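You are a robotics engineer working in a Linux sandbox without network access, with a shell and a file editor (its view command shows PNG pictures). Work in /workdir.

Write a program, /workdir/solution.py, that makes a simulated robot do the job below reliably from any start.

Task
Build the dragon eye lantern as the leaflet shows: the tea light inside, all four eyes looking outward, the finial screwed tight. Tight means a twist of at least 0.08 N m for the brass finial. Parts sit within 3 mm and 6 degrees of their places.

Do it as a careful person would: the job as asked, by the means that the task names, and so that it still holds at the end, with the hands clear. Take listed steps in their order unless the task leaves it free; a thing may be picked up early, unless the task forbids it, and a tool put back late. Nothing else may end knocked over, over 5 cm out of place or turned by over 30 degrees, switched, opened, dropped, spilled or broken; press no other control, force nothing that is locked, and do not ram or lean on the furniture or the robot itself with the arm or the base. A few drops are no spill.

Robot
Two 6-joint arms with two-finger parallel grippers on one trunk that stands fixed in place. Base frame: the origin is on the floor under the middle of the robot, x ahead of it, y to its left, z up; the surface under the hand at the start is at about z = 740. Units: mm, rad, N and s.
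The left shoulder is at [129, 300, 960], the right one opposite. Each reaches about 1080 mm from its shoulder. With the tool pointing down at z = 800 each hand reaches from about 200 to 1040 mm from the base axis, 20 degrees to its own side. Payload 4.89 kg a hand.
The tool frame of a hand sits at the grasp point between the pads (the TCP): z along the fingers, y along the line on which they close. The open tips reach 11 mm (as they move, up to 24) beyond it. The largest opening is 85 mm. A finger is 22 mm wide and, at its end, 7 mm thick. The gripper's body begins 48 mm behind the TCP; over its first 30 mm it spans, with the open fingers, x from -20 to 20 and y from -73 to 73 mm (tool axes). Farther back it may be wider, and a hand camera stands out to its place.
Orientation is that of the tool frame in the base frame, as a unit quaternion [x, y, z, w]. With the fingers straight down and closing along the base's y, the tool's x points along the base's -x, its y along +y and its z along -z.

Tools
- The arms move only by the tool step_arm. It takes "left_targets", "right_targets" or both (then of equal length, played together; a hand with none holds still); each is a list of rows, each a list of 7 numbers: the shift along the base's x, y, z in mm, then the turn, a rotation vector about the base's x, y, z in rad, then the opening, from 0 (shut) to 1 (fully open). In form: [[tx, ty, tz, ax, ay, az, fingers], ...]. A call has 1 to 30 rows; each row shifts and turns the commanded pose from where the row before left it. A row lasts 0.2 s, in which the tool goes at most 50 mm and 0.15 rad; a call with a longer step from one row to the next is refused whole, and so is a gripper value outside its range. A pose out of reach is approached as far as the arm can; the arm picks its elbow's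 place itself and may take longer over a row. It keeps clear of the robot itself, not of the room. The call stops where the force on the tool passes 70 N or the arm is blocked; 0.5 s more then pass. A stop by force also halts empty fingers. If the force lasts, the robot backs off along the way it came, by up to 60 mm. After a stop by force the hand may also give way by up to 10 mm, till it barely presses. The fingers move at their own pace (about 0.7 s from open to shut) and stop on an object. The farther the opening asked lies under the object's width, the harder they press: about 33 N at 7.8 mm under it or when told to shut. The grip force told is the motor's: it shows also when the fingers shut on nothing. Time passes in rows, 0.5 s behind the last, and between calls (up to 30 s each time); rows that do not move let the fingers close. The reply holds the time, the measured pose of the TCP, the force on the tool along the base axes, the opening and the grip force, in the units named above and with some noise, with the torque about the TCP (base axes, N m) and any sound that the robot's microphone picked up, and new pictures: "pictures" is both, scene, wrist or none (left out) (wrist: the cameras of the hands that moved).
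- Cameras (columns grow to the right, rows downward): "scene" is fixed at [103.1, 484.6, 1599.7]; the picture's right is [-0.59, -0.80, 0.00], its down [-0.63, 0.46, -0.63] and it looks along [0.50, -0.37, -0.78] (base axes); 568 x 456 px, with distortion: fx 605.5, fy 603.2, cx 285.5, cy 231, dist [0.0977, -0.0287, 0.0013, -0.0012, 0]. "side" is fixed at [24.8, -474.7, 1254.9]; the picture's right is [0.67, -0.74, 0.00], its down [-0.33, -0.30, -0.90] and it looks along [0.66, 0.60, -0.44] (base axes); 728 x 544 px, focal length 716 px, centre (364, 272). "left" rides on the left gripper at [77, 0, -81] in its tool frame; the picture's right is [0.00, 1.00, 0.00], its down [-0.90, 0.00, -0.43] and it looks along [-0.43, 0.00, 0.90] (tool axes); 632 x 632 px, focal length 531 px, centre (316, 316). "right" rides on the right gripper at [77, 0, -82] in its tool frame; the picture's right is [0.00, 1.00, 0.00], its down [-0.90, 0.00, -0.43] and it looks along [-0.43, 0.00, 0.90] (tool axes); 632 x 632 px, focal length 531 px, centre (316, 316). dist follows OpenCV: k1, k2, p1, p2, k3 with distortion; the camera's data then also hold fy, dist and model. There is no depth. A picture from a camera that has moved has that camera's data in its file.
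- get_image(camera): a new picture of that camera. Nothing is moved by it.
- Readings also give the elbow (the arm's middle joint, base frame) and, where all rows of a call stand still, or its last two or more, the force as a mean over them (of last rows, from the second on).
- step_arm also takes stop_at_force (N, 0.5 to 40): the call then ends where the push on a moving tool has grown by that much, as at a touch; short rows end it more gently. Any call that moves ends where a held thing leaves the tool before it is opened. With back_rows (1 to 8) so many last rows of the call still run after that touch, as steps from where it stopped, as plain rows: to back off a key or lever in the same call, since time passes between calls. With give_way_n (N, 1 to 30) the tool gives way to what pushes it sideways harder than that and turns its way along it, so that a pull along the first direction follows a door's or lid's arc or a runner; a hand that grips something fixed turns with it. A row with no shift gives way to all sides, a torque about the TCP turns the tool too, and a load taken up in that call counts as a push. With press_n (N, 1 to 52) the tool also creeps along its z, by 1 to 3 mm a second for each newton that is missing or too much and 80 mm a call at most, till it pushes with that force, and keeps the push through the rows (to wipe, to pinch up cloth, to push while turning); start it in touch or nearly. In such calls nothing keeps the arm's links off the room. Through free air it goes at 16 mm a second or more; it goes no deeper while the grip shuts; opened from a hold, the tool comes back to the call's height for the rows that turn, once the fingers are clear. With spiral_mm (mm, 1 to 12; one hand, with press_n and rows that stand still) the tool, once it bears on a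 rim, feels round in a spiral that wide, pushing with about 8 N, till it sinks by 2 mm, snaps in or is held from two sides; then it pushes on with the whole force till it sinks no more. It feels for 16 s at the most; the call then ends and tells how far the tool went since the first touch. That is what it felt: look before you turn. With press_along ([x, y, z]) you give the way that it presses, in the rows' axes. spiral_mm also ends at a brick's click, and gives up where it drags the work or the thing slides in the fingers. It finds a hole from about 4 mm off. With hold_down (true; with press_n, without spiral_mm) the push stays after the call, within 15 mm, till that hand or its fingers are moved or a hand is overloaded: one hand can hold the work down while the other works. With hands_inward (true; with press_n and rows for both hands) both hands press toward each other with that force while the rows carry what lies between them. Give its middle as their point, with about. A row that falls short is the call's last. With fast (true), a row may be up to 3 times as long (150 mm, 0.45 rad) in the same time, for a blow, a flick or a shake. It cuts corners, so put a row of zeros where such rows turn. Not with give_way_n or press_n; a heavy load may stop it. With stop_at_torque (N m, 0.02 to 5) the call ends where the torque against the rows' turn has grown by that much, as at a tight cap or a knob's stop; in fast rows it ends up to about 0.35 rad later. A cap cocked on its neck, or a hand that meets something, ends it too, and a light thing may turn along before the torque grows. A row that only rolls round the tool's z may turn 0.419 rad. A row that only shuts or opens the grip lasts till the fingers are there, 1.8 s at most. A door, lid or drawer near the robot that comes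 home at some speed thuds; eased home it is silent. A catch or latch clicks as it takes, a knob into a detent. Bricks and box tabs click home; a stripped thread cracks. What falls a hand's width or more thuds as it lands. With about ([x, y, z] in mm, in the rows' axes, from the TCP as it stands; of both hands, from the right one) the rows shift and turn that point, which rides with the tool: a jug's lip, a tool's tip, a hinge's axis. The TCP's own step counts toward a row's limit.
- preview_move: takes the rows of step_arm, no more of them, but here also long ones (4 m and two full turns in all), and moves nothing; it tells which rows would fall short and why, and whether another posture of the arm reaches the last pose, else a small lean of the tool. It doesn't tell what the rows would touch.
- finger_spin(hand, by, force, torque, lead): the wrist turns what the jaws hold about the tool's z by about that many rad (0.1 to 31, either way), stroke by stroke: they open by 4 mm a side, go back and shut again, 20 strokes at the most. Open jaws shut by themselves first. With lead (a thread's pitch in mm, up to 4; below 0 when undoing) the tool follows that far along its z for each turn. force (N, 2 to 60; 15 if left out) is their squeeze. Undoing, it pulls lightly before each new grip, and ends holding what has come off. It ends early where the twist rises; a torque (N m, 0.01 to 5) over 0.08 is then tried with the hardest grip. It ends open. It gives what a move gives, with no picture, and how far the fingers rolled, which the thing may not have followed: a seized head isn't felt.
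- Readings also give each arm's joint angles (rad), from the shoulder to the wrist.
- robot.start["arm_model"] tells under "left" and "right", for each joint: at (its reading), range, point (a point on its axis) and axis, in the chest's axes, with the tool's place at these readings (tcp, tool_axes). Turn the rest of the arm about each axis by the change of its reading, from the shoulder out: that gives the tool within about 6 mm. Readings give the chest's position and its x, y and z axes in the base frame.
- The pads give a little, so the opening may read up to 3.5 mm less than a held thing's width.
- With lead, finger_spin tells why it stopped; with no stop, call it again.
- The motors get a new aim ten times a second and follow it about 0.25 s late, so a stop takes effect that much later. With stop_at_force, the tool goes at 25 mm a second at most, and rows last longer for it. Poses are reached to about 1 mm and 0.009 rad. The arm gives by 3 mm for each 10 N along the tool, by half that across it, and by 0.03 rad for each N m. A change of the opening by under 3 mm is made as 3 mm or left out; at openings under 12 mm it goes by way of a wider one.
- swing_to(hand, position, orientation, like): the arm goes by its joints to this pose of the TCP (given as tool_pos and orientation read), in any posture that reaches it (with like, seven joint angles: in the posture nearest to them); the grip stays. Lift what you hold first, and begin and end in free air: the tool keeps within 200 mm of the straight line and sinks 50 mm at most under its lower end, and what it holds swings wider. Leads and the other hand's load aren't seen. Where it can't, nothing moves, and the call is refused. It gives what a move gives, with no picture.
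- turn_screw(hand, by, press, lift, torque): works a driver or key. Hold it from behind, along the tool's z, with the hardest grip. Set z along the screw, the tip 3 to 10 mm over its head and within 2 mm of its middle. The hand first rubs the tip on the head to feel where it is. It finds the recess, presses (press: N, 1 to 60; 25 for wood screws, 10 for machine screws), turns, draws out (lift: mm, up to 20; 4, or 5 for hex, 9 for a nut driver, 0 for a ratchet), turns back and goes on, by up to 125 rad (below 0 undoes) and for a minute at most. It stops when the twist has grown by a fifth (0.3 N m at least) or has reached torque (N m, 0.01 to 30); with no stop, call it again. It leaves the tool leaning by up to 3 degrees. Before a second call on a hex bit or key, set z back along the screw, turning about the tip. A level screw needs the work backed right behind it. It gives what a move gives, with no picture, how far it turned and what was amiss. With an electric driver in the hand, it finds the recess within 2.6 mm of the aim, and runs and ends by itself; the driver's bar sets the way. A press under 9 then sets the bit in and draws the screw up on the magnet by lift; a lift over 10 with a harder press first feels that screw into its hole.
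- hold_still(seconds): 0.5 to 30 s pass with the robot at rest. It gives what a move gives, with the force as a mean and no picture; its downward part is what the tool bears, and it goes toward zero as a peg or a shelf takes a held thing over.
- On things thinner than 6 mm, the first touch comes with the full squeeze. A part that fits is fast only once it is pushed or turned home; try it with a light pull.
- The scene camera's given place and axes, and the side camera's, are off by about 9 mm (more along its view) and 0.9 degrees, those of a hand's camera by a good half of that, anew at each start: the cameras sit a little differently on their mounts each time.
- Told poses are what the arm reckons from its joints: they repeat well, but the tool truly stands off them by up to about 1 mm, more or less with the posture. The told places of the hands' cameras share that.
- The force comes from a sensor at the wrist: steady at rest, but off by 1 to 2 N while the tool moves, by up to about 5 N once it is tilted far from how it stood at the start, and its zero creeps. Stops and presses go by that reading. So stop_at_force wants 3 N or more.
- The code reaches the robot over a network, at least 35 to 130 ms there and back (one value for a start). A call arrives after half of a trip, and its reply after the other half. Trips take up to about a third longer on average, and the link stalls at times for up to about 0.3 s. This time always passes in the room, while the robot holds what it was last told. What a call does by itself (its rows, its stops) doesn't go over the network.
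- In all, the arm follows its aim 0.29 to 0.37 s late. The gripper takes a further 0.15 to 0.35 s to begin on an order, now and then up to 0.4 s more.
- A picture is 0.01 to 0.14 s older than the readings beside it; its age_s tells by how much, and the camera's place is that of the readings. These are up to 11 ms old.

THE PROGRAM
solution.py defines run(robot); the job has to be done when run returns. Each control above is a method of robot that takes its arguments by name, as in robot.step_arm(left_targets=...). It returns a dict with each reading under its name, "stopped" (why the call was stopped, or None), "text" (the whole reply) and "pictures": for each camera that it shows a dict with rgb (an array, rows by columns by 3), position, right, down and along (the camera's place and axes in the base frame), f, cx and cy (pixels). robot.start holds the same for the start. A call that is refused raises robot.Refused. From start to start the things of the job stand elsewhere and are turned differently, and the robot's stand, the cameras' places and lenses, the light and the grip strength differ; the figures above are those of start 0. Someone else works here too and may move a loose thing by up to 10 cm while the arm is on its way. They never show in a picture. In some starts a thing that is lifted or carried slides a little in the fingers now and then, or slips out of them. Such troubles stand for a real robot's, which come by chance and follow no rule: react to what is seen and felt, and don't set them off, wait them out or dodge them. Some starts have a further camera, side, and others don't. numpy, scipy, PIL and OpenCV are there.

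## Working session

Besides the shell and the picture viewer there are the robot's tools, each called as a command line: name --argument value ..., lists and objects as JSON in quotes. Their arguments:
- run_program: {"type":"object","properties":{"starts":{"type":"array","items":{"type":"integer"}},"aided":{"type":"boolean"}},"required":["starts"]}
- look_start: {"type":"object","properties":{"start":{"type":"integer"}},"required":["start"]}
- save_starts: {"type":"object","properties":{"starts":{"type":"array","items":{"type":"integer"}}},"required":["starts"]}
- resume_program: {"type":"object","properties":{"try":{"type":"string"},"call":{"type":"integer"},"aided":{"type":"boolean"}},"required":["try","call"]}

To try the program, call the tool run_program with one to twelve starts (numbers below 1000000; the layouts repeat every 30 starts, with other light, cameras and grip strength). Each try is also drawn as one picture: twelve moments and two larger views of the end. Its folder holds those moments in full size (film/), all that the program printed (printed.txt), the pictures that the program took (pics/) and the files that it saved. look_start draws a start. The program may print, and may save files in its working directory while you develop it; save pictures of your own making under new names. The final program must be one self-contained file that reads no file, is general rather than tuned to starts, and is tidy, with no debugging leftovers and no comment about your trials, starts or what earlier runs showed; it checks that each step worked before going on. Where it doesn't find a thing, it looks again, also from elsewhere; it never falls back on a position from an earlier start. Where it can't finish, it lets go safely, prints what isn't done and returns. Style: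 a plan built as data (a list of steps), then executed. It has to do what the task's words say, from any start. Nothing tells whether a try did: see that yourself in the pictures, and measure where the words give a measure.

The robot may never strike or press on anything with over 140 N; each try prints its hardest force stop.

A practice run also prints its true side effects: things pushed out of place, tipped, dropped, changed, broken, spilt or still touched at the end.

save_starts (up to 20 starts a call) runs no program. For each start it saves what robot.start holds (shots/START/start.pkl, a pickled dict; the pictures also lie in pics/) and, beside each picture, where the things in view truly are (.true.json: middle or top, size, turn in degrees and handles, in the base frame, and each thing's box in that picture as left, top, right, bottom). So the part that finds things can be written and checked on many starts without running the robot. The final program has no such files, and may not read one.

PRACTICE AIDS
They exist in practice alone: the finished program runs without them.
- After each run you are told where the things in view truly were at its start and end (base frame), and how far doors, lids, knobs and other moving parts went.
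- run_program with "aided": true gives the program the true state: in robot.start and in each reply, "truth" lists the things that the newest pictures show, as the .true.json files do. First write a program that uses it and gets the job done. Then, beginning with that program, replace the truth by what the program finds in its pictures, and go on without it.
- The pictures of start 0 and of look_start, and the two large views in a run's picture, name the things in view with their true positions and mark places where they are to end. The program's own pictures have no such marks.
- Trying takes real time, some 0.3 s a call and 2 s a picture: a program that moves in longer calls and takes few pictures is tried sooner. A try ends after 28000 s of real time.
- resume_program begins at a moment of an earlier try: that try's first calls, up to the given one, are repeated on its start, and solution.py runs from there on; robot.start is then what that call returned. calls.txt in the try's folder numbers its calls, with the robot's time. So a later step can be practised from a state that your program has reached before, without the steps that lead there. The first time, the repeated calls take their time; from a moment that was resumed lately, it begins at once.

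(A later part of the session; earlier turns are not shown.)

```bash
cd /workdir && ls && wc -l src/*.py && cat src/a_geometry.py src/b_parts.py
```

```text
dev_hooks.py
devfit.py
devlib.py
explore1.py
explore2.py
explore3.py
explore4.py
explore5.py
explore6.py
m_base.py
m_hand.py
m_post.py
m_rest.py
m_roof.py
mont.py
off.py
pics
runs
shots
solution.py
src
start0
summ.py
summ2.py
tomont.py
v
zoom.py
  178 src/a_geometry.py
  110 src/b_parts.py
  125 src/c_vision.py
  126 src/d_hand.py
  539 total
import functools
import itertools

import cv2
import numpy as np
from scipy.spatial import ConvexHull
from scipy.spatial.transform import Rotation

# ---------------------------------------------------------------- frames

X, Y, Z = np.eye(3)
QUARTER = np.pi / 2


def frame(position=(0, 0, 0), turn=(0, 0, 0)):
    """A 4x4 pose from a position and a rotation vector."""
    pose = np.eye(4)
    pose[:3, :3] = cv2.Rodrigues(np.array(turn, float))[0]
    pose[:3, 3] = position
    return pose


def shift(x=0.0, y=0.0, z=0.0):
    return frame((x, y, z))


def spin(angle):
    return frame(turn=(0, 0, angle))


def inverse(pose):
    out = np.eye(4)
    out[:3, :3] = pose[:3, :3].T
    out[:3, 3] = -pose[:3, :3].T @ pose[:3, 3]
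    return out


def apply(pose, points):
    return np.asarray(points, float) @ pose[:3, :3].T + pose[:3, 3]


def turn_of(pose):
    return Rotation.from_matrix(pose[:3, :3]).as_rotvec()


def yaw_of(pose):
    return np.arctan2(pose[1, 0], pose[0, 0])


def lean_of(pose):
    return np.arccos(np.clip(pose[2, 2], -1, 1))


def wrap(angle, period=2 * np.pi):
    return (angle + period / 2) % period - period / 2


def at_height(pose, z):
    return shift(z=z - pose[2, 3]) @ pose


def step_between(start, end):
    """The shift and the turn, in the base's axes, that lead from one pose to another."""
    return np.r_[end[:3, 3] - start[:3, 3], turn_of(end @ inverse(start))]


def nudged(pose, step):
    return frame(pose[:3, 3] + step[:3], turn_of(frame(turn=step[3:]) @ pose))


def unit(vectors):
    return vectors / np.maximum(np.linalg.norm(vectors, axis=-1, keepdims=True), 1e-9)


# ---------------------------------------------------------------- shapes


def grid(x, y, z):
    """All points with these coordinates; of three ranges, the corners of a box."""
    return np.array(list(itertools.product(x, y, z)), float)


def square(half, z, half_y=None):
    half_y = half if half_y is None else half_y
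    return np.array([[half, half_y, z], [-half, half_y, z], [-half, -half_y, z], [half, -half_y, z]], float)


def circle(radius, z, count=24):
    a = np.arange(count) * 2 * np.pi / count
    return np.stack([radius * np.cos(a), radius * np.sin(a), np.full(count, float(z))], 1)


def loop(points):
    """The edges round a polygon."""
    return np.stack([points, np.roll(points, -1, 0)], 1)


def rim(radius, z, count=24):
    """The edges of a polygon whose sides stray evenly from a circle."""
    return loop(circle(radius * (1 + (np.pi / count) ** 2 / 3), z, count))


def four_ways(points):
    return [apply(spin(k * QUARTER), points) for k in range(4)]


class Solid:
    """A convex body, kept as its corners, its bounding planes and points along its edges."""

    def __init__(self, points):
        self.points = np.asarray(points, float)
        hull = ConvexHull(self.points)
        box = np.c_[np.r_[np.eye(3), -np.eye(3)], np.r_[-self.points.max(0), self.points.min(0)]]
        self.planes = np.unique(np.r_[hull.equations, box].round(4), axis=0)
        ends = self.points[np.unique(np.sort(np.concatenate([loop(face) for face in hull.simplices])), axis=0)]
        wire = np.concatenate([np.linspace(a, b, int(np.linalg.norm(b - a) / 5) + 2) for a, b in ends])
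        self.wire = wire[np.unique((wire / 3).round(), axis=0, return_index=True)[1]]

    def heights(self, points):
        return points @ self.planes[:, :3].T + self.planes[:, 3]


class Shape:
    """What a thing looks like and fills: edges, cones that show their outline, convex solids and colour swatches.

    A swatch is a row of a point, the way it faces (zero: any) and the colour seen there.
    """

    def __init__(self, solids, edges=(), cones=(), swatches=()):
        self.solids = [Solid(s) for s in solids]
        self.edges = np.concatenate([np.zeros((0, 2, 3))] + [np.reshape(e, (-1, 2, 3)) for e in edges])
        self.cones = cones
        self.swatches = np.concatenate([np.zeros((0, 7)), *swatches])
        self.points = np.concatenate([s.points for s in self.solids])
        self.wire = np.concatenate([s.wire for s in self.solids])
        self.low, self.high = self.points.min(0), self.points.max(0)
        self.middle = (self.low + self.high) / 2
        self.radius = np.linalg.norm(self.points - self.middle, axis=1).max()

    def distance(self, points, most):
        """A lower bound of the points' least distance from the solids, told up to most."""
        near = points[((points > self.low - most) & (points < self.high + most)).all(1)]
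        return min(s.heights(near).max(1).min(initial=most) for s in self.solids)

    def edges_from(self, eye):
        """The edges and the outlines of the cones, as seen from a point in the shape's frame."""
        found = [self.edges]
        for r0, z0, r1, z1 in self.cones:
            cosine = (r0 + (r1 - r0) * (eye[2] - z0) / (z1 - z0)) / max(np.hypot(*eye[:2]), 1e-6)
            if abs(cosine) < 1:
                for a in np.arctan2(eye[1], eye[0]) + np.arccos(cosine) * np.array([1, -1]):
                    c, s = np.cos(a), np.sin(a)
                    found.append([[[r0 * c, r0 * s, z0], [r1 * c, r1 * s, z1]]])
        return np.concatenate(found)

    def hides(self, points, eye, margin):
        """Which points are hidden from the eye by the solids, grown by margin."""
        hidden = np.zeros(len(points), bool)
        rays = eye - points
        along = np.clip(((self.middle - points) * rays).sum(1) / (rays ** 2).sum(1), 0, 1)
        near = np.flatnonzero(np.linalg.norm(points + along[:, None] * rays - self.middle, axis=1) < self.radius + 3)
        for solid in self.solids if len(near) else ():
            height = solid.heights(points[near]) - margin
            rate = rays[near] @ solid.planes[:, :3].T
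            rate[np.abs(rate) < 1e-9] = 1e-9
            crossing = -height / rate
            enter = np.where(rate < 0, crossing, 0).max(1).clip(0)
            leave = np.where(rate > 0, crossing, 1).min(1).clip(None, 1)
            hidden[near[enter < leave]] = True
        return hidden


def gap(shape, pose, other, other_pose, most):
    """The room between two shapes, told up to most; below zero where they overlap."""
    between = inverse(other_pose) @ pose
    if np.linalg.norm(apply(between, shape.middle) - other.middle) > shape.radius + other.radius + most:
        return most
    return min(other.distance(apply(between, shape.wire), most), shape.distance(apply(inverse(between), other.wire), most))


# ---------------------------------------------------------------- the kit (mm; z = 0 is a part's foot)

PITCH = 42.0
FLOOR = 12.0
SILL = 28.0
BOARD = 12.0
SLOT_DEPTH = 14.0
POST_LENGTH = 100.0
PANE_HEIGHT = 82.8
SKIRT = 8.0
NECK = 53.6
STUD = 65.0

POST_SLOTS = [shift(y=48 * (k - 1.5), z=BOARD) for k in range(4)]
PANE_SLOTS = [shift(y=50 * (k - 1.5), z=BOARD) for k in range(4)]


def base_shape():
    corner = np.array([PITCH, PITCH, 0])
    edges = four_ways(loop(square(11.85, SILL) + corner)) + four_ways(loop(square(9.45, SILL) + corner))
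    for y in (PITCH - 7.9, PITCH + 7.9):
        edges += four_ways([[-29, y, SILL - 0.3], [29, y, SILL - 0.3]])
    edges += [rim(23.1, 16)] + four_ways([[-58, 60.8, 9], [58, 60.8, 9]])
    solids = [grid((-60.8, 60.8), (-60.8, 60.8), (0, 9))]
    solids += four_ways(grid((-11.85, 11.85), (-11.85, 11.85), (0, SILL)) + corner)
    solids += four_ways(grid((-PITCH, PITCH), (PITCH - 7.9, PITCH + 7.9), (0, SILL - 0.3)))
    return Shape(solids, edges)


def light_shape():
    solids = [np.r_[circle(19, 0), circle(19, 22)], np.r_[circle(3, 22, 8), circle(4.4, 31, 8), [[0, 0, 43]]]]
    return Shape(solids, [rim(19, 22), rim(19, 0)], [(19, 0, 19, 22)])


def post_shape():
    """A square core with a bar at each corner, chamfered at both ends."""
    bar = [square(half, z) + [5.12, 5.12, 0] for half, z in ((2, 0), (2.85, 1.7), (2.85, 98.3), (2, POST_LENGTH))]
    edges = [[[x, y, 1.7], [x, y, 98.3]] for x, y in ((7.97, 7.97), (7.97, 2.27), (2.27, 7.97))]
    edges += [[level[0], level[k]] for level in bar for k in (1, 3)]
    edges += [[[4, -2.2, z], [4, 2.2, z]] for z in (0, POST_LENGTH)]
    return Shape(four_ways(np.concatenate(bar)) + [grid((-4, 4), (-4, 4), (0, POST_LENGTH))], four_ways(edges))


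def pane_shape():
    """A plate with tapered ends; its eye looks along -y."""
    levels = [square(35.85, 0, 1.0), square(37.3, 3, 1.96), square(37.3, PANE_HEIGHT - 3, 1.96), square(35.85, PANE_HEIGHT, 1.0)]
    edges = [np.stack(pair, 1) for pair in zip(levels, levels[1:])]
    edges += [loop(levels[0]), loop(levels[1])[1::2], loop(levels[2])[1::2], loop(levels[3])]
    oval = circle(1, 0, 16)[:, [0, 2, 1]]
    eye = np.concatenate([oval * [w, 0, h] + [0, y, PANE_HEIGHT / 2] for w, h, y in ((28, 17.5, -2), (26, 15, -6.5))])
    return Shape([np.concatenate(levels), eye], edges)


def roof_shape():
    eave, crown = square(57.1, 10.8), square(12.3, 35.5)
    solids = [np.r_[square(56, 0), square(57.1, SKIRT), eave, crown], np.r_[circle(11.9, 35), circle(11.9, NECK)],
              np.r_[circle(3, NECK, 8), circle(3, STUD, 8)]]
    return Shape(solids, [loop(eave), np.stack([eave, crown], 1), rim(11.9, NECK)], [(11.9, 35.5, 11.9, NECK), (3, 54, 3, 64)])


def finial_shape():
    solids = [np.r_[circle(13.4, 4.8), circle(13.4, 12.5), circle(2.85, 24)], np.r_[circle(8.7, 0), circle(8.7, 4.8)],
              np.r_[circle(2.85, 24, 8), circle(0.9, 30.8, 8)]]
    cones = [(13.5, 4.8, 13.5, 13), (13.1, 13, 2.85, 24), (2.85, 24, 0.9, 30.8)]
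    return Shape(solids, [rim(13.5, 4.8), rim(13.4, 13)], cones)


def holder_shape(half_width, half_length, blocks):
    """A board with blocks on it, each given by its middle and its half sides."""
    tops = [square(a, BOARD + SLOT_DEPTH, b) + [x, y, 0] for x, y, a, b in blocks]
    outline = square(half_width, 10.5, half_length)
    return Shape([np.r_[top, top * [1, 1, 0]] for top in tops + [outline]], [loop(top) for top in tops + [outline]])


LEAFLET_SLOPE = frame(turn=(1.05, 0, 0))


def leaflet_shape():
    """A printed sheet on a stand; it faces -y and its lower edge is the x axis."""
    sheet = apply(LEAFLET_SLOPE, grid((-212, 212), (0, 297), (0,)))
    lines = [[[x, 7, 0], [x, 272, 0]] for x in (-202, -100, 1, 102, 203)] + [[[-202, y, 0], [203, y, 0]] for y in (7, 139, 272)]
    return Shape([np.r_[sheet, sheet * [1, 1, 0]]], [apply(LEAFLET_SLOPE, lines)])


SHAPES = {
    "base": base_shape(),
    "light": light_shape(),
    "post": post_shape(),
    "pane": pane_shape(),
    "roof": roof_shape(),
    "finial": finial_shape(),
    "post holder": holder_shape(23, 95, [(0, slot[1, 3], 12.05, 12.05) for slot in POST_SLOTS]),
    "pane holder": holder_shape(46.1, 100, [(x, slot[1, 3] + y, 7.7, 2.15)
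                                            for slot in PANE_SLOTS for x in (-28.1, 28.1) for y in (-5.25, 5.25)]),
    "leaflet": leaflet_shape(),
}


def joined(placed):
    """One shape made of several, each with its pose."""
    return Shape([apply(pose, solid.points) for shape, pose in placed for solid in shape.solids],
                 [apply(pose, shape.edges) for shape, pose in placed],
                 [(r0, z0 + pose[2, 3], r1, z1 + pose[2, 3]) for shape, pose in placed for r0, z0, r1, z1 in shape.cones])


class Thing:
    def __init__(self, kind, pose):
        self.kind, self.shape, self.pose = kind, SHAPES[kind], pose
```

```bash
cd /workdir && cat src/c_vision.py src/d_hand.py dev_hooks.py explore6.py off.py tomont.py
```

```text
# ---------------------------------------------------------------- pictures


def camera_pose(picture):
    pose = np.eye(4)
    pose[:3, :3] = Rotation.from_matrix(np.stack([picture[k] for k in ("right", "down", "along")], 1)).as_matrix()
    pose[:3, 3] = picture["position"]
    return pose


class View:
    """A picture of a hand's camera, with the place it was taken from."""

    def __init__(self, hand, picture):
        self.hand = hand
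        self.image = np.asarray(picture["rgb"], np.float32)
        self.size = np.array(self.image.shape[1::-1])
        self.focal = picture["f"]
        self.centre = np.array([picture["cx"], picture["cy"]]) - 0.5
        self.told = camera_pose(picture)
        self.tool = self.told @ inverse(hand.mount)
        self.fingers = hand_shape(round(hand.opening), fingers_only=True)

    @property
    def pose(self):
        return self.told @ self.hand.mount_error

    def project(self, points, pose=None):
        local = apply(inverse(self.pose if pose is None else pose), points)
        return local[..., :2] / np.maximum(local[..., 2:], 1.0) * self.focal + self.centre

    def shows(self, points, things):
        """Which points lie in the picture, hidden neither by the fingers nor by the things."""
        pixels, eye = self.project(points), self.pose[:3, 3]
        seen = ((pixels > 4) & (pixels < self.size - 5)).all(1)
        for shape, pose, margin in [(self.fingers, self.tool, 1.0)] + things:
            local = inverse(pose)
            seen[seen] = ~shape.hides(apply(local, points[seen]), apply(local, eye), margin)
        return seen

    def edge_samples(self, shape, pose, others):
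        """Points along the visible edges (in the shape's frame), their pixels and the edges' normals there."""
        edges = shape.edges_from(apply(inverse(pose), self.pose[:3, 3]))
        ends = self.project(apply(pose, edges))
        counts = np.minimum(np.linalg.norm(ends[:, 1] - ends[:, 0], axis=1) / 4 + 0.6, 120).astype(int)
        which = np.repeat(np.arange(len(edges)), counts)
        share = (np.arange(len(which)) - np.repeat(np.cumsum(counts) - counts, counts) + 0.5) / counts[which]
        points = edges[which, 0] + share[:, None] * (edges[which, 1] - edges[which, 0])
        seen = self.shows(apply(pose, points), [(shape, pose, -0.12)] + [(t.shape, t.pose, 0.4) for t in others])
        along = unit(ends[which, 1] - ends[which, 0])[seen]
        return points[seen], self.project(apply(pose, points[seen])), along @ [[0, 1], [-1, 0]]

    def find_edges(self, pixels, normals, reach):
        """The offset of the likeliest edge along each normal, and its contrast."""
        across = np.arange(-reach - 1.5, reach + 1.6, 0.5)
        along = np.linspace(-2.4, 2.4, 5)[:, None] * (normals @ [[0, 1], [-1, 0]])[:, None, None]
        grid = (pixels[:, None] + across[:, None] * normals[:, None])[:, :, None] + along
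        grid = grid.reshape(len(pixels), -1, 2).astype(np.float32)
        profile = cv2.remap(self.image, grid, None, cv2.INTER_LINEAR, borderMode=cv2.BORDER_REPLICATE)
        profile = profile.reshape(len(pixels), len(across), 5, 3).mean(2)
        step = np.linalg.norm(profile[:, 3:] - profile[:, :-3], axis=2)
        at = ((across[3:] + across[:-3]) / 2)[1:-1]
        before, middle, after = step[:, :-2], step[:, 1:-1], step[:, 2:]
        merit = np.where((middle >= before) & (middle > after), np.sqrt(middle) * np.exp(-(at / reach) ** 2), 0)
        best = np.arange(len(pixels)), merit.argmax(1)
        bend = np.minimum(before[best] - 2 * middle[best] + after[best], -1e-6)
        offset = at[best[1]] + 0.5 * np.clip(0.5 * (before[best] - after[best]) / bend, -0.5, 0.5)
        return offset, np.where(merit[best] > 0, middle[best], 0)


class Fit:
    """A fitted pose; match is the share of its visible edges that the pictures show."""

    def __init__(self, pose, match=0.0, samples=0, mount_error=None):
        self.pose, self.match, self.samples, self.mount_error = pose, match, samples, mount_error


def fit_edges(views, shape, pose, slack, reaches=(6, 4, 3, 2, 1.5), others=(), pivot=None, calibrate=False):
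    """Moves a shape till its edges lie on those in the pictures.

    slack holds how far it may be off (three shifts, three turns) in the axes of the pose pivot. With
    calibrate, the place of the camera on its hand is corrected as well.
    """
    pivot = pose if pivot is None else pivot
    hand, start_error = views[0].hand, views[0].hand.mount_error
    slack = np.r_[slack, [5, 5, 5, 0.01, 0.01, 0.01] if calibrate else np.zeros(6)]
    free = np.flatnonzero(slack)
    within = inverse(pivot) @ pose

    def unpack(state):
        change = np.zeros(12)
        change[free] = state * slack[free]
        return pivot @ frame(change[:3], change[3:6]) @ within, start_error @ frame(change[6:9], change[9:])

    def misses(state, found):
        placed, error = unpack(state)
        return np.concatenate([
            (view.project(apply(placed, points), view.told @ error if calibrate else None) * normals).sum(1) - line
            for view, points, normals, line, _ in found])

    state = np.zeros(len(free))
    for reach in reaches:
        found = []
        for view in views:
            points, pixels, normals = view.edge_samples(shape, unpack(state)[0], others)
            if len(points):
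                offset, contrast = view.find_edges(pixels, normals, reach)
                found.append((view, points, normals, (pixels * normals).sum(1) + offset, contrast))
        if not found:
            hand.mount_error = start_error
            return Fit(pose)
        contrast = np.concatenate([f[4] for f in found])
        miss = misses(state, found)
        slope = np.stack([(misses(state + 1e-3 * d, found) - miss) * 1e3 for d in np.eye(len(free))], 1)
        change = np.zeros(len(free))
        for _ in range(8):
            weight = np.minimum(contrast / 25, 1) / (1 + ((miss + slope @ change) / (0.3 * reach)) ** 2) ** 2 / 4
            change = -np.linalg.solve(slope.T @ (slope * weight[:, None]) + np.eye(len(free)),
                                      slope.T @ (weight * miss) + state)
        state = state + change
        hand.mount_error = unpack(state)[1]
    match = np.mean((np.abs(misses(state, found)) < 0.8) * np.clip(contrast / 12, 0, 1))
    return Fit(unpack(state)[0], match, len(contrast))


# ---------------------------------------------------------------- hands

DOWN = np.diag([-1.0, 1.0, -1.0, 1.0])
FULL_OPENING = 85.0
STILL = np.zeros(6)


def pointing_down(position, yaw, lean=0.0):
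    """The tool's pose with its camera behind it, seen in the direction yaw."""
    return shift(*position) @ spin(yaw) @ DOWN @ frame(turn=(0, lean, 0))


def tip_reach(opening):
    """How far the finger tips stand beyond the TCP."""
    return 24.5 - 13.5 * (opening / FULL_OPENING) ** 3


@functools.lru_cache(None)
def hand_shape(opening, fingers_only=False):
    tip, inner = tip_reach(opening), opening / 2
    finger = [grid((-11, 11), (inner, inner + 7), (tip - 38, tip)),
              grid((-7.5, 7.5), (inner + 6, inner + 13.5), (tip - 38, tip - 4.5)),
              np.r_[grid((-20, 20), (inner + 1, inner + 34), (tip - 41,)), grid((-20, 20), (10, 65 + opening / 7.5), (-68, -95))]]
    fingers = finger + [solid * [1, -1, 1] for solid in finger]
    body = [grid((-20, 20), (-25, 25), (-48, -80)), np.r_[circle(41, -76, 12), circle(41, -230, 12)],
            grid((-56, 100), (-17, 17), (-120, -80))]
    return Shape(fingers if fingers_only else fingers + body)


class Hand:
    """One arm with its gripper and its camera."""

    WRIST_TO_TCP, WRIST_LINK, WRIST_OFFSET, FOREARM_OFFSET, SPAN, ROLL = 242.0, 100.0, 134.0, 127.0, 805.0, 2.85

    def __init__(self, robot, side):
        self.robot, self.side, self.sign = robot, side, 1 if side == "left" else -1
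        self.read(robot.start)
        self.grip = self.opening
        self.aim, self.settled = self.pose.copy(), 1
        model, chest = robot.start["arm_model"][side], np.transpose(robot.start["chest axes"])
        self.shoulder = robot.start["chest position"] + chest @ model["point"][0]
        tool = frame(self.pose[:3, 3], Rotation.from_matrix(chest @ np.transpose(model["tool_axes"])).as_rotvec())
        self.mount = inverse(tool) @ camera_pose(robot.start["pictures"][side])
        self.mount_error, self.calibrated = np.eye(4), False

    def read(self, reply):
        self.reply = reply
        self.pose = frame(reply[self.side + "_tool_pos"], Rotation.from_quat(reply[self.side + "_orientation"]).as_rotvec())
        self.force = np.array(reply[self.side + "_wrist_force"])
        self.moment = np.array(reply[self.side + "_moment"])
        self.opening = reply[self.side + "_opening"]
        return reply

    def wrist(self, position, direction):
        """The tool's pose with the last joint at zero, the middles of the wrist's joints, and the arm plane's normal."""
        centre = position - self.WRIST_TO_TCP * direction
        x, y, _ = centre - self.shoulder
        heading = np.arctan2(y, x) + self.sign * np.arcsin(min(self.WRIST_OFFSET / np.hypot(x, y), 1))
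        across = np.array([-np.sin(heading), np.cos(heading), 0])
        link = unit(np.cross(direction, across))
        knuckle = centre - self.WRIST_LINK * link
        pose = shift(*position)
        pose[:3, :3] = np.stack([-link, np.cross(link, direction), direction], 1)
        return pose, np.array([centre, knuckle, knuckle + self.sign * self.FOREARM_OFFSET * across]), across

    def roll(self, tool):
        return yaw_of(inverse(self.wrist(tool[:3, 3], tool[:3, 2])[0]) @ tool)

    def reaches(self, tool):
        _, joints, across = self.wrist(tool[:3, 3], tool[:3, 2])
        arm = joints[1] - self.shoulder + self.sign * self.WRIST_OFFSET * across
        return (np.linalg.norm(arm) < self.SPAN and np.cross(arm, across)[2] > 120 and joints[:, 0].min() > 170
                and abs(across @ tool[:3, 2]) < 0.9 and abs(self.roll(tool)) < self.ROLL)

    def path(self, start, end, pace):
        """Poses a row apart on a straight line, along which the last joint turns evenly and so stays in its range."""
        rolls = self.roll(start), self.roll(end)
        count = int(np.linalg.norm(end[:3, 3] - start[:3, 3]) / pace) + 1
        while True:
            poses = [self.wrist((1 - s) * start[:3, 3] + s * end[:3, 3], unit((1 - s) * start[:3, 2] + s * end[:3, 2]))[0]
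                     @ spin((1 - s) * rolls[0] + s * rolls[1]) for s in np.linspace(0, 1, count + 1)]
            turn = max(np.linalg.norm(step_between(a, b)[3:]) for a, b in zip(poses, poses[1:]))
            if turn < 0.145:
                return poses
            count = int(count * turn / 0.14) + 1

    def play(self, steps, **options):
        """Plays rows of shifts and turns; tells why they were stopped, if so."""
        for first in range(0, len(steps), 30):
            rows = [[*map(float, step), self.grip / FULL_OPENING] for step in steps[first:first + 30]]
            stopped = self.read(self.robot.step_arm(**{self.side + "_targets": rows}, **options))["stopped"]
            if stopped:
                self.aim, self.settled = self.pose.copy(), 0
                return stopped
        self.aim = functools.reduce(nudged, steps, self.aim)
        return None

    def steps_through(self, targets, pace):
        paths = [self.path(start, end, pace) for start, end in zip((self.aim, *targets), targets)]
        return [step_between(a, b) for poses in paths for a, b in zip(poses, poses[1:])]

    def move(self, *targets, pace=40.0):
        """Moves through free air. The commanded pose is not told, so it is averaged from where the tool settles."""
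        stopped = self.play(self.steps_through(targets, pace) + [STILL])
        if not stopped:
            self.settled += 1
            self.aim = nudged(self.aim, step_between(self.aim, self.pose) / min(self.settled, 5))
        return stopped

    def feel(self, target, pace, force):
        """Moves till the tool meets something."""
        return self.play(self.steps_through([target], pace), stop_at_force=force)

    def set_grip(self, width):
        self.grip = float(np.clip(width, 0, FULL_OPENING))
        self.play([STILL, STILL])

    def look(self):
        return View(self, self.robot.get_image(camera=self.side)["pictures"][self.side])

    def aimed_at(self, point, yaw, distance, lean=0.0):
        """The tool's pose that puts a point in the middle of the picture."""
        pose = pointing_down((0, 0, 0), yaw, lean)
        return shift(*(point - apply(pose @ self.mount, (0, 0, distance)))) @ pose


# ---- development hooks
import pickle
_count=[0]
TAG=['x']
_look=Hand.look
def _dev_look(self):
    rep=self.robot.get_image(camera=self.side);pic=rep['pictures'][self.side]
    v=View(self,pic);d=dict(pic)
    d.update(p=v.tool[:3,3],R=v.tool[:3,:3],w=self.opening,side=self.side,mount=self.mount,err=self.mount_error,truth=rep.get('truth'))
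    v.n=_count[0];v.truth=rep.get('truth')
    pickle.dump(d,open(f'v_{_count[0]:03d}_{TAG[0]}.pkl','wb'));_count[0]+=1
    return v
Hand.look=_dev_look
np.set_printoptions(precision=2,suppress=True,linewidth=200)
def pp(T): return f'{T[:3,3]} rot {np.degrees(turn_of(T))}'
def st(h,tag=''):
    r=h.reply
    print(f"  {tag} t={r.get('time')} p={h.pose[:3,3]} F={h.force} M={h.moment} w={h.opening} gf={r.get(h.side+'_gripper_force')} stop={r['stopped']}",[l for l in r['text'].split('\n') if not l.startswith(('left','right','chest','time'))])
def run(robot):
    L=Hand(robot,'left');R=Hand(robot,'right')
    T={}
    for t in robot.start['truth']: T.setdefault(t['name'],[]).append(t)
    print('right',R.move(pointing_down((350,-480,1100),0)))
    vs=[];TAG[0]='survey'
    for x,y in ((450,400),(680,400),(680,130),(640,-110),(450,-130),(450,130)):
        tg=pointing_down((x,y,1080),0);print(L.reaches(tg),L.move(tg),L.roll(tg),L.reply['left_joint angles'],np.abs(step_between(tg,L.pose)).max());vs.append(L.look())
        for t in vs[-1].truth: T.setdefault(t['name'],[t])
    t=T['lantern base'][0];base=Thing('base',frame([*t['centre'][:2],t['foot_top_z'][0]],[0,0,np.radians(t['yaw'])]))
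    c=apply(base.pose,(0,0,25));vs=[];TAG[0]='cal'
    for yaw,d,lean in((0,240,0),(1.2,240,0),(1.2,270,.44),(-1.2,270,.44),(-1.2,240,0)):
        tg=L.aimed_at(c,yaw,d,lean);print(L.reaches(tg),L.move(tg),tg[:3,3],np.abs(step_between(tg,L.pose)).max());vs.append(L.look())
    f=fit_edges(vs,base.shape,base.pose,[2,2,2,0,0,.03],(20,16,12,8,6,4,3,2,1.5,1.5),calibrate=True)
    print(pp(f.pose),f.match,pp(L.mount_error));TAG[0]='calibrated';L.look()
# dev-only: load the sources and saved views offline
import pickle,glob,sys,time
for f in sorted(glob.glob('/workdir/src/[a-z]_*.py')): exec(open(f).read())
from mont import mont
np.set_printoptions(precision=2,suppress=True,linewidth=200)
def pp(T): return f'{T[:3,3]} rot {np.degrees(turn_of(T))}'
class FakeHand: pass
def load(run,n,hand=None):
    f=glob.glob(f'/workdir/runs/{run:03d}_*/v_{n:03d}_*')[0] if isinstance(run,int) else glob.glob(f'{run}/v_{n:03d}_*')[0]
    d=pickle.load(open(f,'rb'))
    if 'jpg' in d: d['rgb']=cv2.imdecode(d['jpg'],1)
    h=hand
    if h is None: h=FakeHand();h.mount=d['mount'];h.mount_error=d['err']
    h.opening=d['w'];v=View(h,d);v.d=d;v.name=f.split('/')[-1];return v
def overlay(v,items,k=2,crop=None,others=()):
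    im=cv2.resize((255*(v.image[...,::-1]/255)**.7).astype(np.uint8),None,fx=k,fy=k,interpolation=cv2.INTER_CUBIC)
    for sh,T in items:
        pts,px,n=v.edge_samples(sh,T,others)
        if not len(pts): continue
        off,c=v.find_edges(px,n,1.5)
        for a,o,cc in zip(px,off,c): cv2.circle(im,tuple(np.round(((a+.5)*k-.5)*8).astype(int)),8,(0,255,0) if abs(o)<.8 and cc>6 else (0,0,255),-1,cv2.LINE_AA,3)
    cv2.putText(im,v.name,(5,15),0,0.5,(0,0,255),1)
    return im if crop is None else im[crop[1]*k:crop[3]*k,crop[0]*k:crop[2]*k]
import sys,pickle,glob,cv2
from mont import mont
out=sys.argv[1];cols=int(sys.argv[2])
ims=[]
for f in sys.argv[3:]:
    d=pickle.load(open(f,'rb'));i=cv2.cvtColor(d['rgb'],cv2.COLOR_RGB2BGR).copy()
    cv2.putText(i,f.split('/')[-1],(5,15),0,0.5,(0,0,255),1);ims.append(i)
cv2.imwrite(out,mont(ims,cols))
```

```bash
cd /workdir && sed -i 's/        self.grip = self.opening$/        self.grip = FULL_OPENING/' src/d_hand.py && cat src/[a-d]_*.py dev_hooks.py explore6.py > solution.py && cat explore5.py && cat mont.py
```

```text
def run(robot):
    L=Hand(robot,'left');R=Hand(robot,'right')
    T={}
    for t in robot.start['truth']: T.setdefault(t['name'],[]).append(t)
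    def tp(n,i=0):
        t=T[n][i];return frame([*t['centre'][:2],t['foot_top_z'][0]],[0,0,np.radians(t['yaw'])])
    R.move(pointing_down((350,-480,1100),0))
    base=Thing('base',tp('lantern base'))
    c=apply(base.pose,(0,0,25));vs=[];TAG[0]='cal'
    for yaw,d,lean in((0,230,0),(1.2,230,0),(1.2,260,.44),(-1.2,260,.44),(-1.2,230,0),(0,300,-.3)):
        L.move(L.aimed_at(c,yaw,d,lean));vs.append(L.look())
    f=fit_edges(vs,base.shape,base.pose,[2,2,2,0,0,.03],(20,16,12,8,6,4,3,2,1.5,1.5),calibrate=True)
    base.pose=frame(f.pose[:3,3],(0,0,wrap(yaw_of(f.pose),QUARTER)));print(pp(f.pose),f.match,pp(L.mount_error))
    built=[(base.shape,np.eye(4))]
    def at(z,p=None):
        p=(L.aim if p is None else p).copy();p[2,3]=z;return p
    def pick(th,h,yaw,w,slack,hover=45):
        tg=pointing_down(apply(th.pose,(0,0,h)),yaw);L.grip=w
        L.move(at(max(965,L.aim[2,3])),at(965,tg),shift(z=hover)@tg);TAG[0]=th.kind+'_pre';v=L.look()
        f=fit_edges([v],th.shape,th.pose,slack,(12,8,6,4,3,2,1.5));th.pose=f.pose;print(th.kind,'pre',pp(f.pose),f.match)
        if th.kind in('post','pane','roof'): yaw+=wrap(yaw_of(f.pose)-yaw,QUARTER)
        tg=pointing_down(apply(th.pose,(0,0,h)),yaw)
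        L.move(shift(z=hover)@tg);L.feel(tg,5,6);L.move(tg);st(L,'down')
        L.set_grip(0);st(L,'shut');TAG[0]=th.kind+'_shut';v=L.look()
        L.move(shift(z=20)@L.aim,pace=5);st(L,'lift');L.move(at(965));st(L,'up')
        return inverse(pointing_down(apply(th.pose,(0,0,h)),yaw))@frame(apply(th.pose,(0,0,h)),(0,0,yaw if th.kind in('light','finial') else yaw_of(th.pose)))@shift(z=-h)
    def place(th,held,slot,depth,w,fwd=0,force=8,release=True):
        goal=lambda: base.pose@slot@inverse(held)
        L.move(at(965,goal()),shift(z=depth+12)@goal()@shift(x=-fwd));TAG[0]=th.kind+'_hover';v=L.look()
        f=fit_edges([v],th.shape,v.tool@held,[2,.3,2,.004,.03,.004],pivot=v.tool);th.pose=f.pose
        print(th.kind,'held change',pp(inverse(v.tool)@f.pose@inverse(held)),f.match);held=inverse(v.tool)@f.pose
        f=fit_edges([v],joined(built),base.pose,[1,1,.2,0,0,.01],others=[th]);print('lantern',pp(f.pose),f.match,f.samples);base.pose=f.pose
        L.move(shift(z=depth+4)@goal(),pace=10);st(L,'aligned');print('   off',step_between(goal(),L.pose));L.look()
        for z in np.r_[np.arange(depth,max(depth-13,-3),-2),np.arange(depth-24,0,-12),0,-2,-4]:
            s=L.feel(shift(z=z)@goal(),2,force);L.play([np.zeros(6)]);st(L,f'in{z:.0f} dz={L.pose[2,3]-goal()[2,3]:.1f}')
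            if s: break
        TAG[0]=th.kind+'_in';L.look()
        if not release: return
        L.move(goal());L.set_grip(w);st(L,'open');L.move(shift(z=60)@L.aim,pace=15);TAG[0]=th.kind+'_done';v=L.look()
        f=fit_edges([v],th.shape,base.pose@slot,[1,1,1,.02,.02,.02],others=[Thing('base',base.pose)]);print('placed',pp(inverse(base.pose@slot)@f.pose),f.match)
        built.append((th.shape,slot))
    th=Thing('light',tp('electric tea light'));held=pick(th,35,0,56,[2,2,0,0,0,0]);place(th,held,shift(z=FLOOR),SILL-FLOOR,44)
    for k in range(4):
        th=Thing('post',tp('grooved post',k));a=wrap(yaw_of(th.pose),QUARTER);th.pose=frame(th.pose[:3,3],(0,0,a))
        held=pick(th,98,a,35,[2,2,0,0,0,.03]);place(th,held,shift(*[(42,42),(42,-42),(-42,42),(-42,-42)][k],FLOOR),SILL-FLOOR,30)
    H=tp('pane holder')
    for k in range(4):
        th=Thing('pane',H@PANE_SLOTS[k]);slot=spin(k*QUARTER)@shift(0,-PITCH,SILL)
        rel=0 if abs(wrap(yaw_of(base.pose@slot)))<=abs(wrap(yaw_of(base.pose@slot)+np.pi)) else np.pi
        held=pick(th,88,wrap(yaw_of(H)+rel),25,[2,2,0,.01,0,.03],hover=35);place(th,held,slot,FLOOR+POST_LENGTH-SILL,14)
    th=Thing('roof',tp('lantern roof'));a=wrap(yaw_of(th.pose),QUARTER);th.pose=frame(th.pose[:3,3],(0,0,a))
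    held=pick(th,61,a,45,[2,2,0,0,0,.03],hover=80);place(th,held,shift(z=104),SKIRT,45,fwd=32)
    th=Thing('finial',tp('brass finial'));held=pick(th,26,1.2,45,[2,2,0,0,0,0])
    place(th,held,shift(z=104+STUD-2)@spin(-yaw_of(base.pose)+0.3),2,45,force=4,release=False)
    for i in range(5):
        r=L.read(robot.finger_spin(hand='left',by=25,force=15,torque=0.12,lead=1.0));st(L,'spin');print(r.keys());TAG[0]='spin';L.look()
        if 'tight' in r['text'] or 'rose' in r['text'] or r['stopped']: break
    L.aim=L.pose.copy();L.set_grip(50);L.move(shift(z=80)@L.aim);TAG[0]='end';L.look()
    L.move(L.aimed_at(apply(base.pose,(0,0,120)),0,260,-.7));L.look()
import sys,cv2,numpy as np
def mont(ims,cols,size=None):
    if size: ims=[cv2.resize(i,size,interpolation=cv2.INTER_AREA) for i in ims]
    h=max(i.shape[0] for i in ims);w=max(i.shape[1] for i in ims)
    rows=(len(ims)+cols-1)//cols
    o=np.zeros((rows*h,cols*w,3),np.uint8)
    for k,i in enumerate(ims): o[k//cols*h:k//cols*h+i.shape[0],k%cols*w:k%cols*w+i.shape[1]]=i
    return o
if __name__=='__main__':
    out=sys.argv[1];cols=int(sys.argv[2])
    cv2.imwrite(out,mont([cv2.imread(f) for f in sys.argv[3:]],cols))
```

View /workdir/start0/pics/000_scene.png

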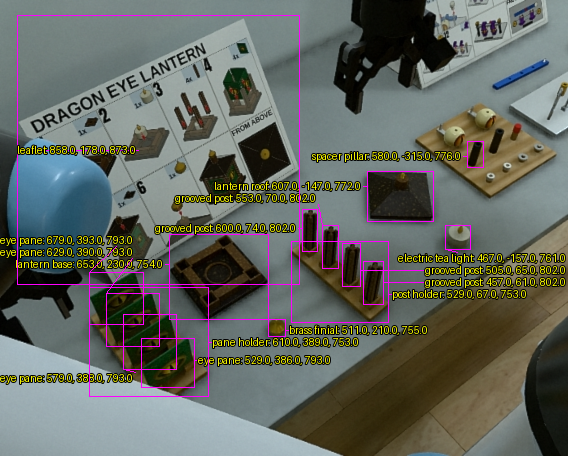

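run_program --starts '[1]' --aided true

```text
start 1: the program ran to its end; ended at 30 s after 24 calls; force stops 0; side effects: none; picture: runs/009_start1/film.png
truly, at the start (base frame, mm): lantern base middle [580.0, 144.0, 754.0], turned -27.0 degrees; electric tea light middle [509.0, -61.0, 761.0], turned 27.0 degrees; grooved post middle [586.0, -13.0, 802.0], turned -85.0 degrees; eye pane middle [514.0, 324.0, 793.0], turned -87.0 degrees; grooved post middle [633.0, -9.0, 802.0], turned -85.0 degrees; eye pane middle [563.0, 326.0, 793.0], turned -87.0 degrees; grooved post middle [681.0, -5.0, 802.0], turned -85.0 degrees; eye pane middle [613.0, 329.0, 793.0], turned -87.0 degrees; grooved post middle [729.0, 0.0, 802.0], turned -85.0 degrees; eye pane middle [663.0, 331.0, 793.0], turned -87.0 degrees; lantern roof middle [603.0, -173.0, 772.0], turned -95.0 degrees; brass finial middle [719.0, 139.0, 755.0], turned -41.0 degrees; pane holder middle [594.0, 328.0, 753.0], turned -87.0 degrees; post holder middle [657.0, -7.0, 753.0], turned -85.0 degrees; nylon bush middle [578.0, -356.0, 761.0], turned -90.0 degrees
truly, at the end (base frame, mm): lantern base middle [580.0, 144.0, 754.0], turned -27.0 degrees; electric tea light middle [509.0, -61.0, 761.0], turned 27.0 degrees; grooved post middle [586.0, -13.0, 802.0], turned -85.0 degrees; eye pane middle [514.0, 324.0, 793.0], turned -87.0 degrees; grooved post middle [633.0, -9.0, 802.0], turned -85.0 degrees; eye pane middle [563.0, 326.0, 793.0], turned -87.0 degrees; grooved post middle [681.0, -5.0, 802.0], turned -85.0 degrees; eye pane middle [613.0, 329.0, 793.0], turned -87.0 degrees; grooved post middle [729.0, 0.0, 802.0], turned -85.0 degrees; eye pane middle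 [663.0, 331.0, 793.0], turned -87.0 degrees; lantern roof middle [603.0, -173.0, 772.0], turned -95.0 degrees; brass finial middle [719.0, 139.0, 755.0], turned -41.0 degrees; pane holder middle [594.0, 328.0, 753.0], turned -87.0 degrees; post holder middle [657.0, -7.0, 753.0], turned -85.0 degrees; leaflet middle [964.0, 85.0, 873.0], turned -99.0 degrees; thick washer middle [578.0, -494.0, 759.0], turned -90.0 degrees
right None
True None 0.29909976482714645 [-0.298, -0.293, 0.0, 1.979, 1.686, 1.571, -0.298] 0.19999999999998863
True None 0.18551653626326547 [-0.185, 0.279, 0.0, 1.412, 1.691, 1.571, -0.185] 0.900000000000091
True None -0.24050090104412483 [0.241, 0.435, 0.0, 1.196, 1.634, 1.573, 0.243] 0.20000000000004547
True None -0.5690633622963945 [0.569, 0.737, 0.0, 0.714, 1.449, 1.571, 0.571] 0.09999999999999432
True None -0.7540243547299896 [0.754, 0.41, 0.0, 1.23, 1.641, 1.573, 0.754] 0.5
True None -0.36012493802606865 [0.363, -0.045, 0.0, 1.777, 1.733, 1.574, 0.361] 0.19999999999998863
True None [553.86 143.94 900.49] 0.3607532452228952
True None [570.59 119.61 900.49] 1.1120573212241425
True None [592.38 175.6  928.72] 0.9217013144061639
True None [592.22 112.34 928.72] 0.7646058925834183
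True None [570.47 168.34 900.49] 0.607529831116608
[579.46 144.48 739.9 ] rot [  0.     0.   -26.72] 0.9488878 [-3.81 -0.95  2.52] rot [-0.59 -0.49  0.43]
```

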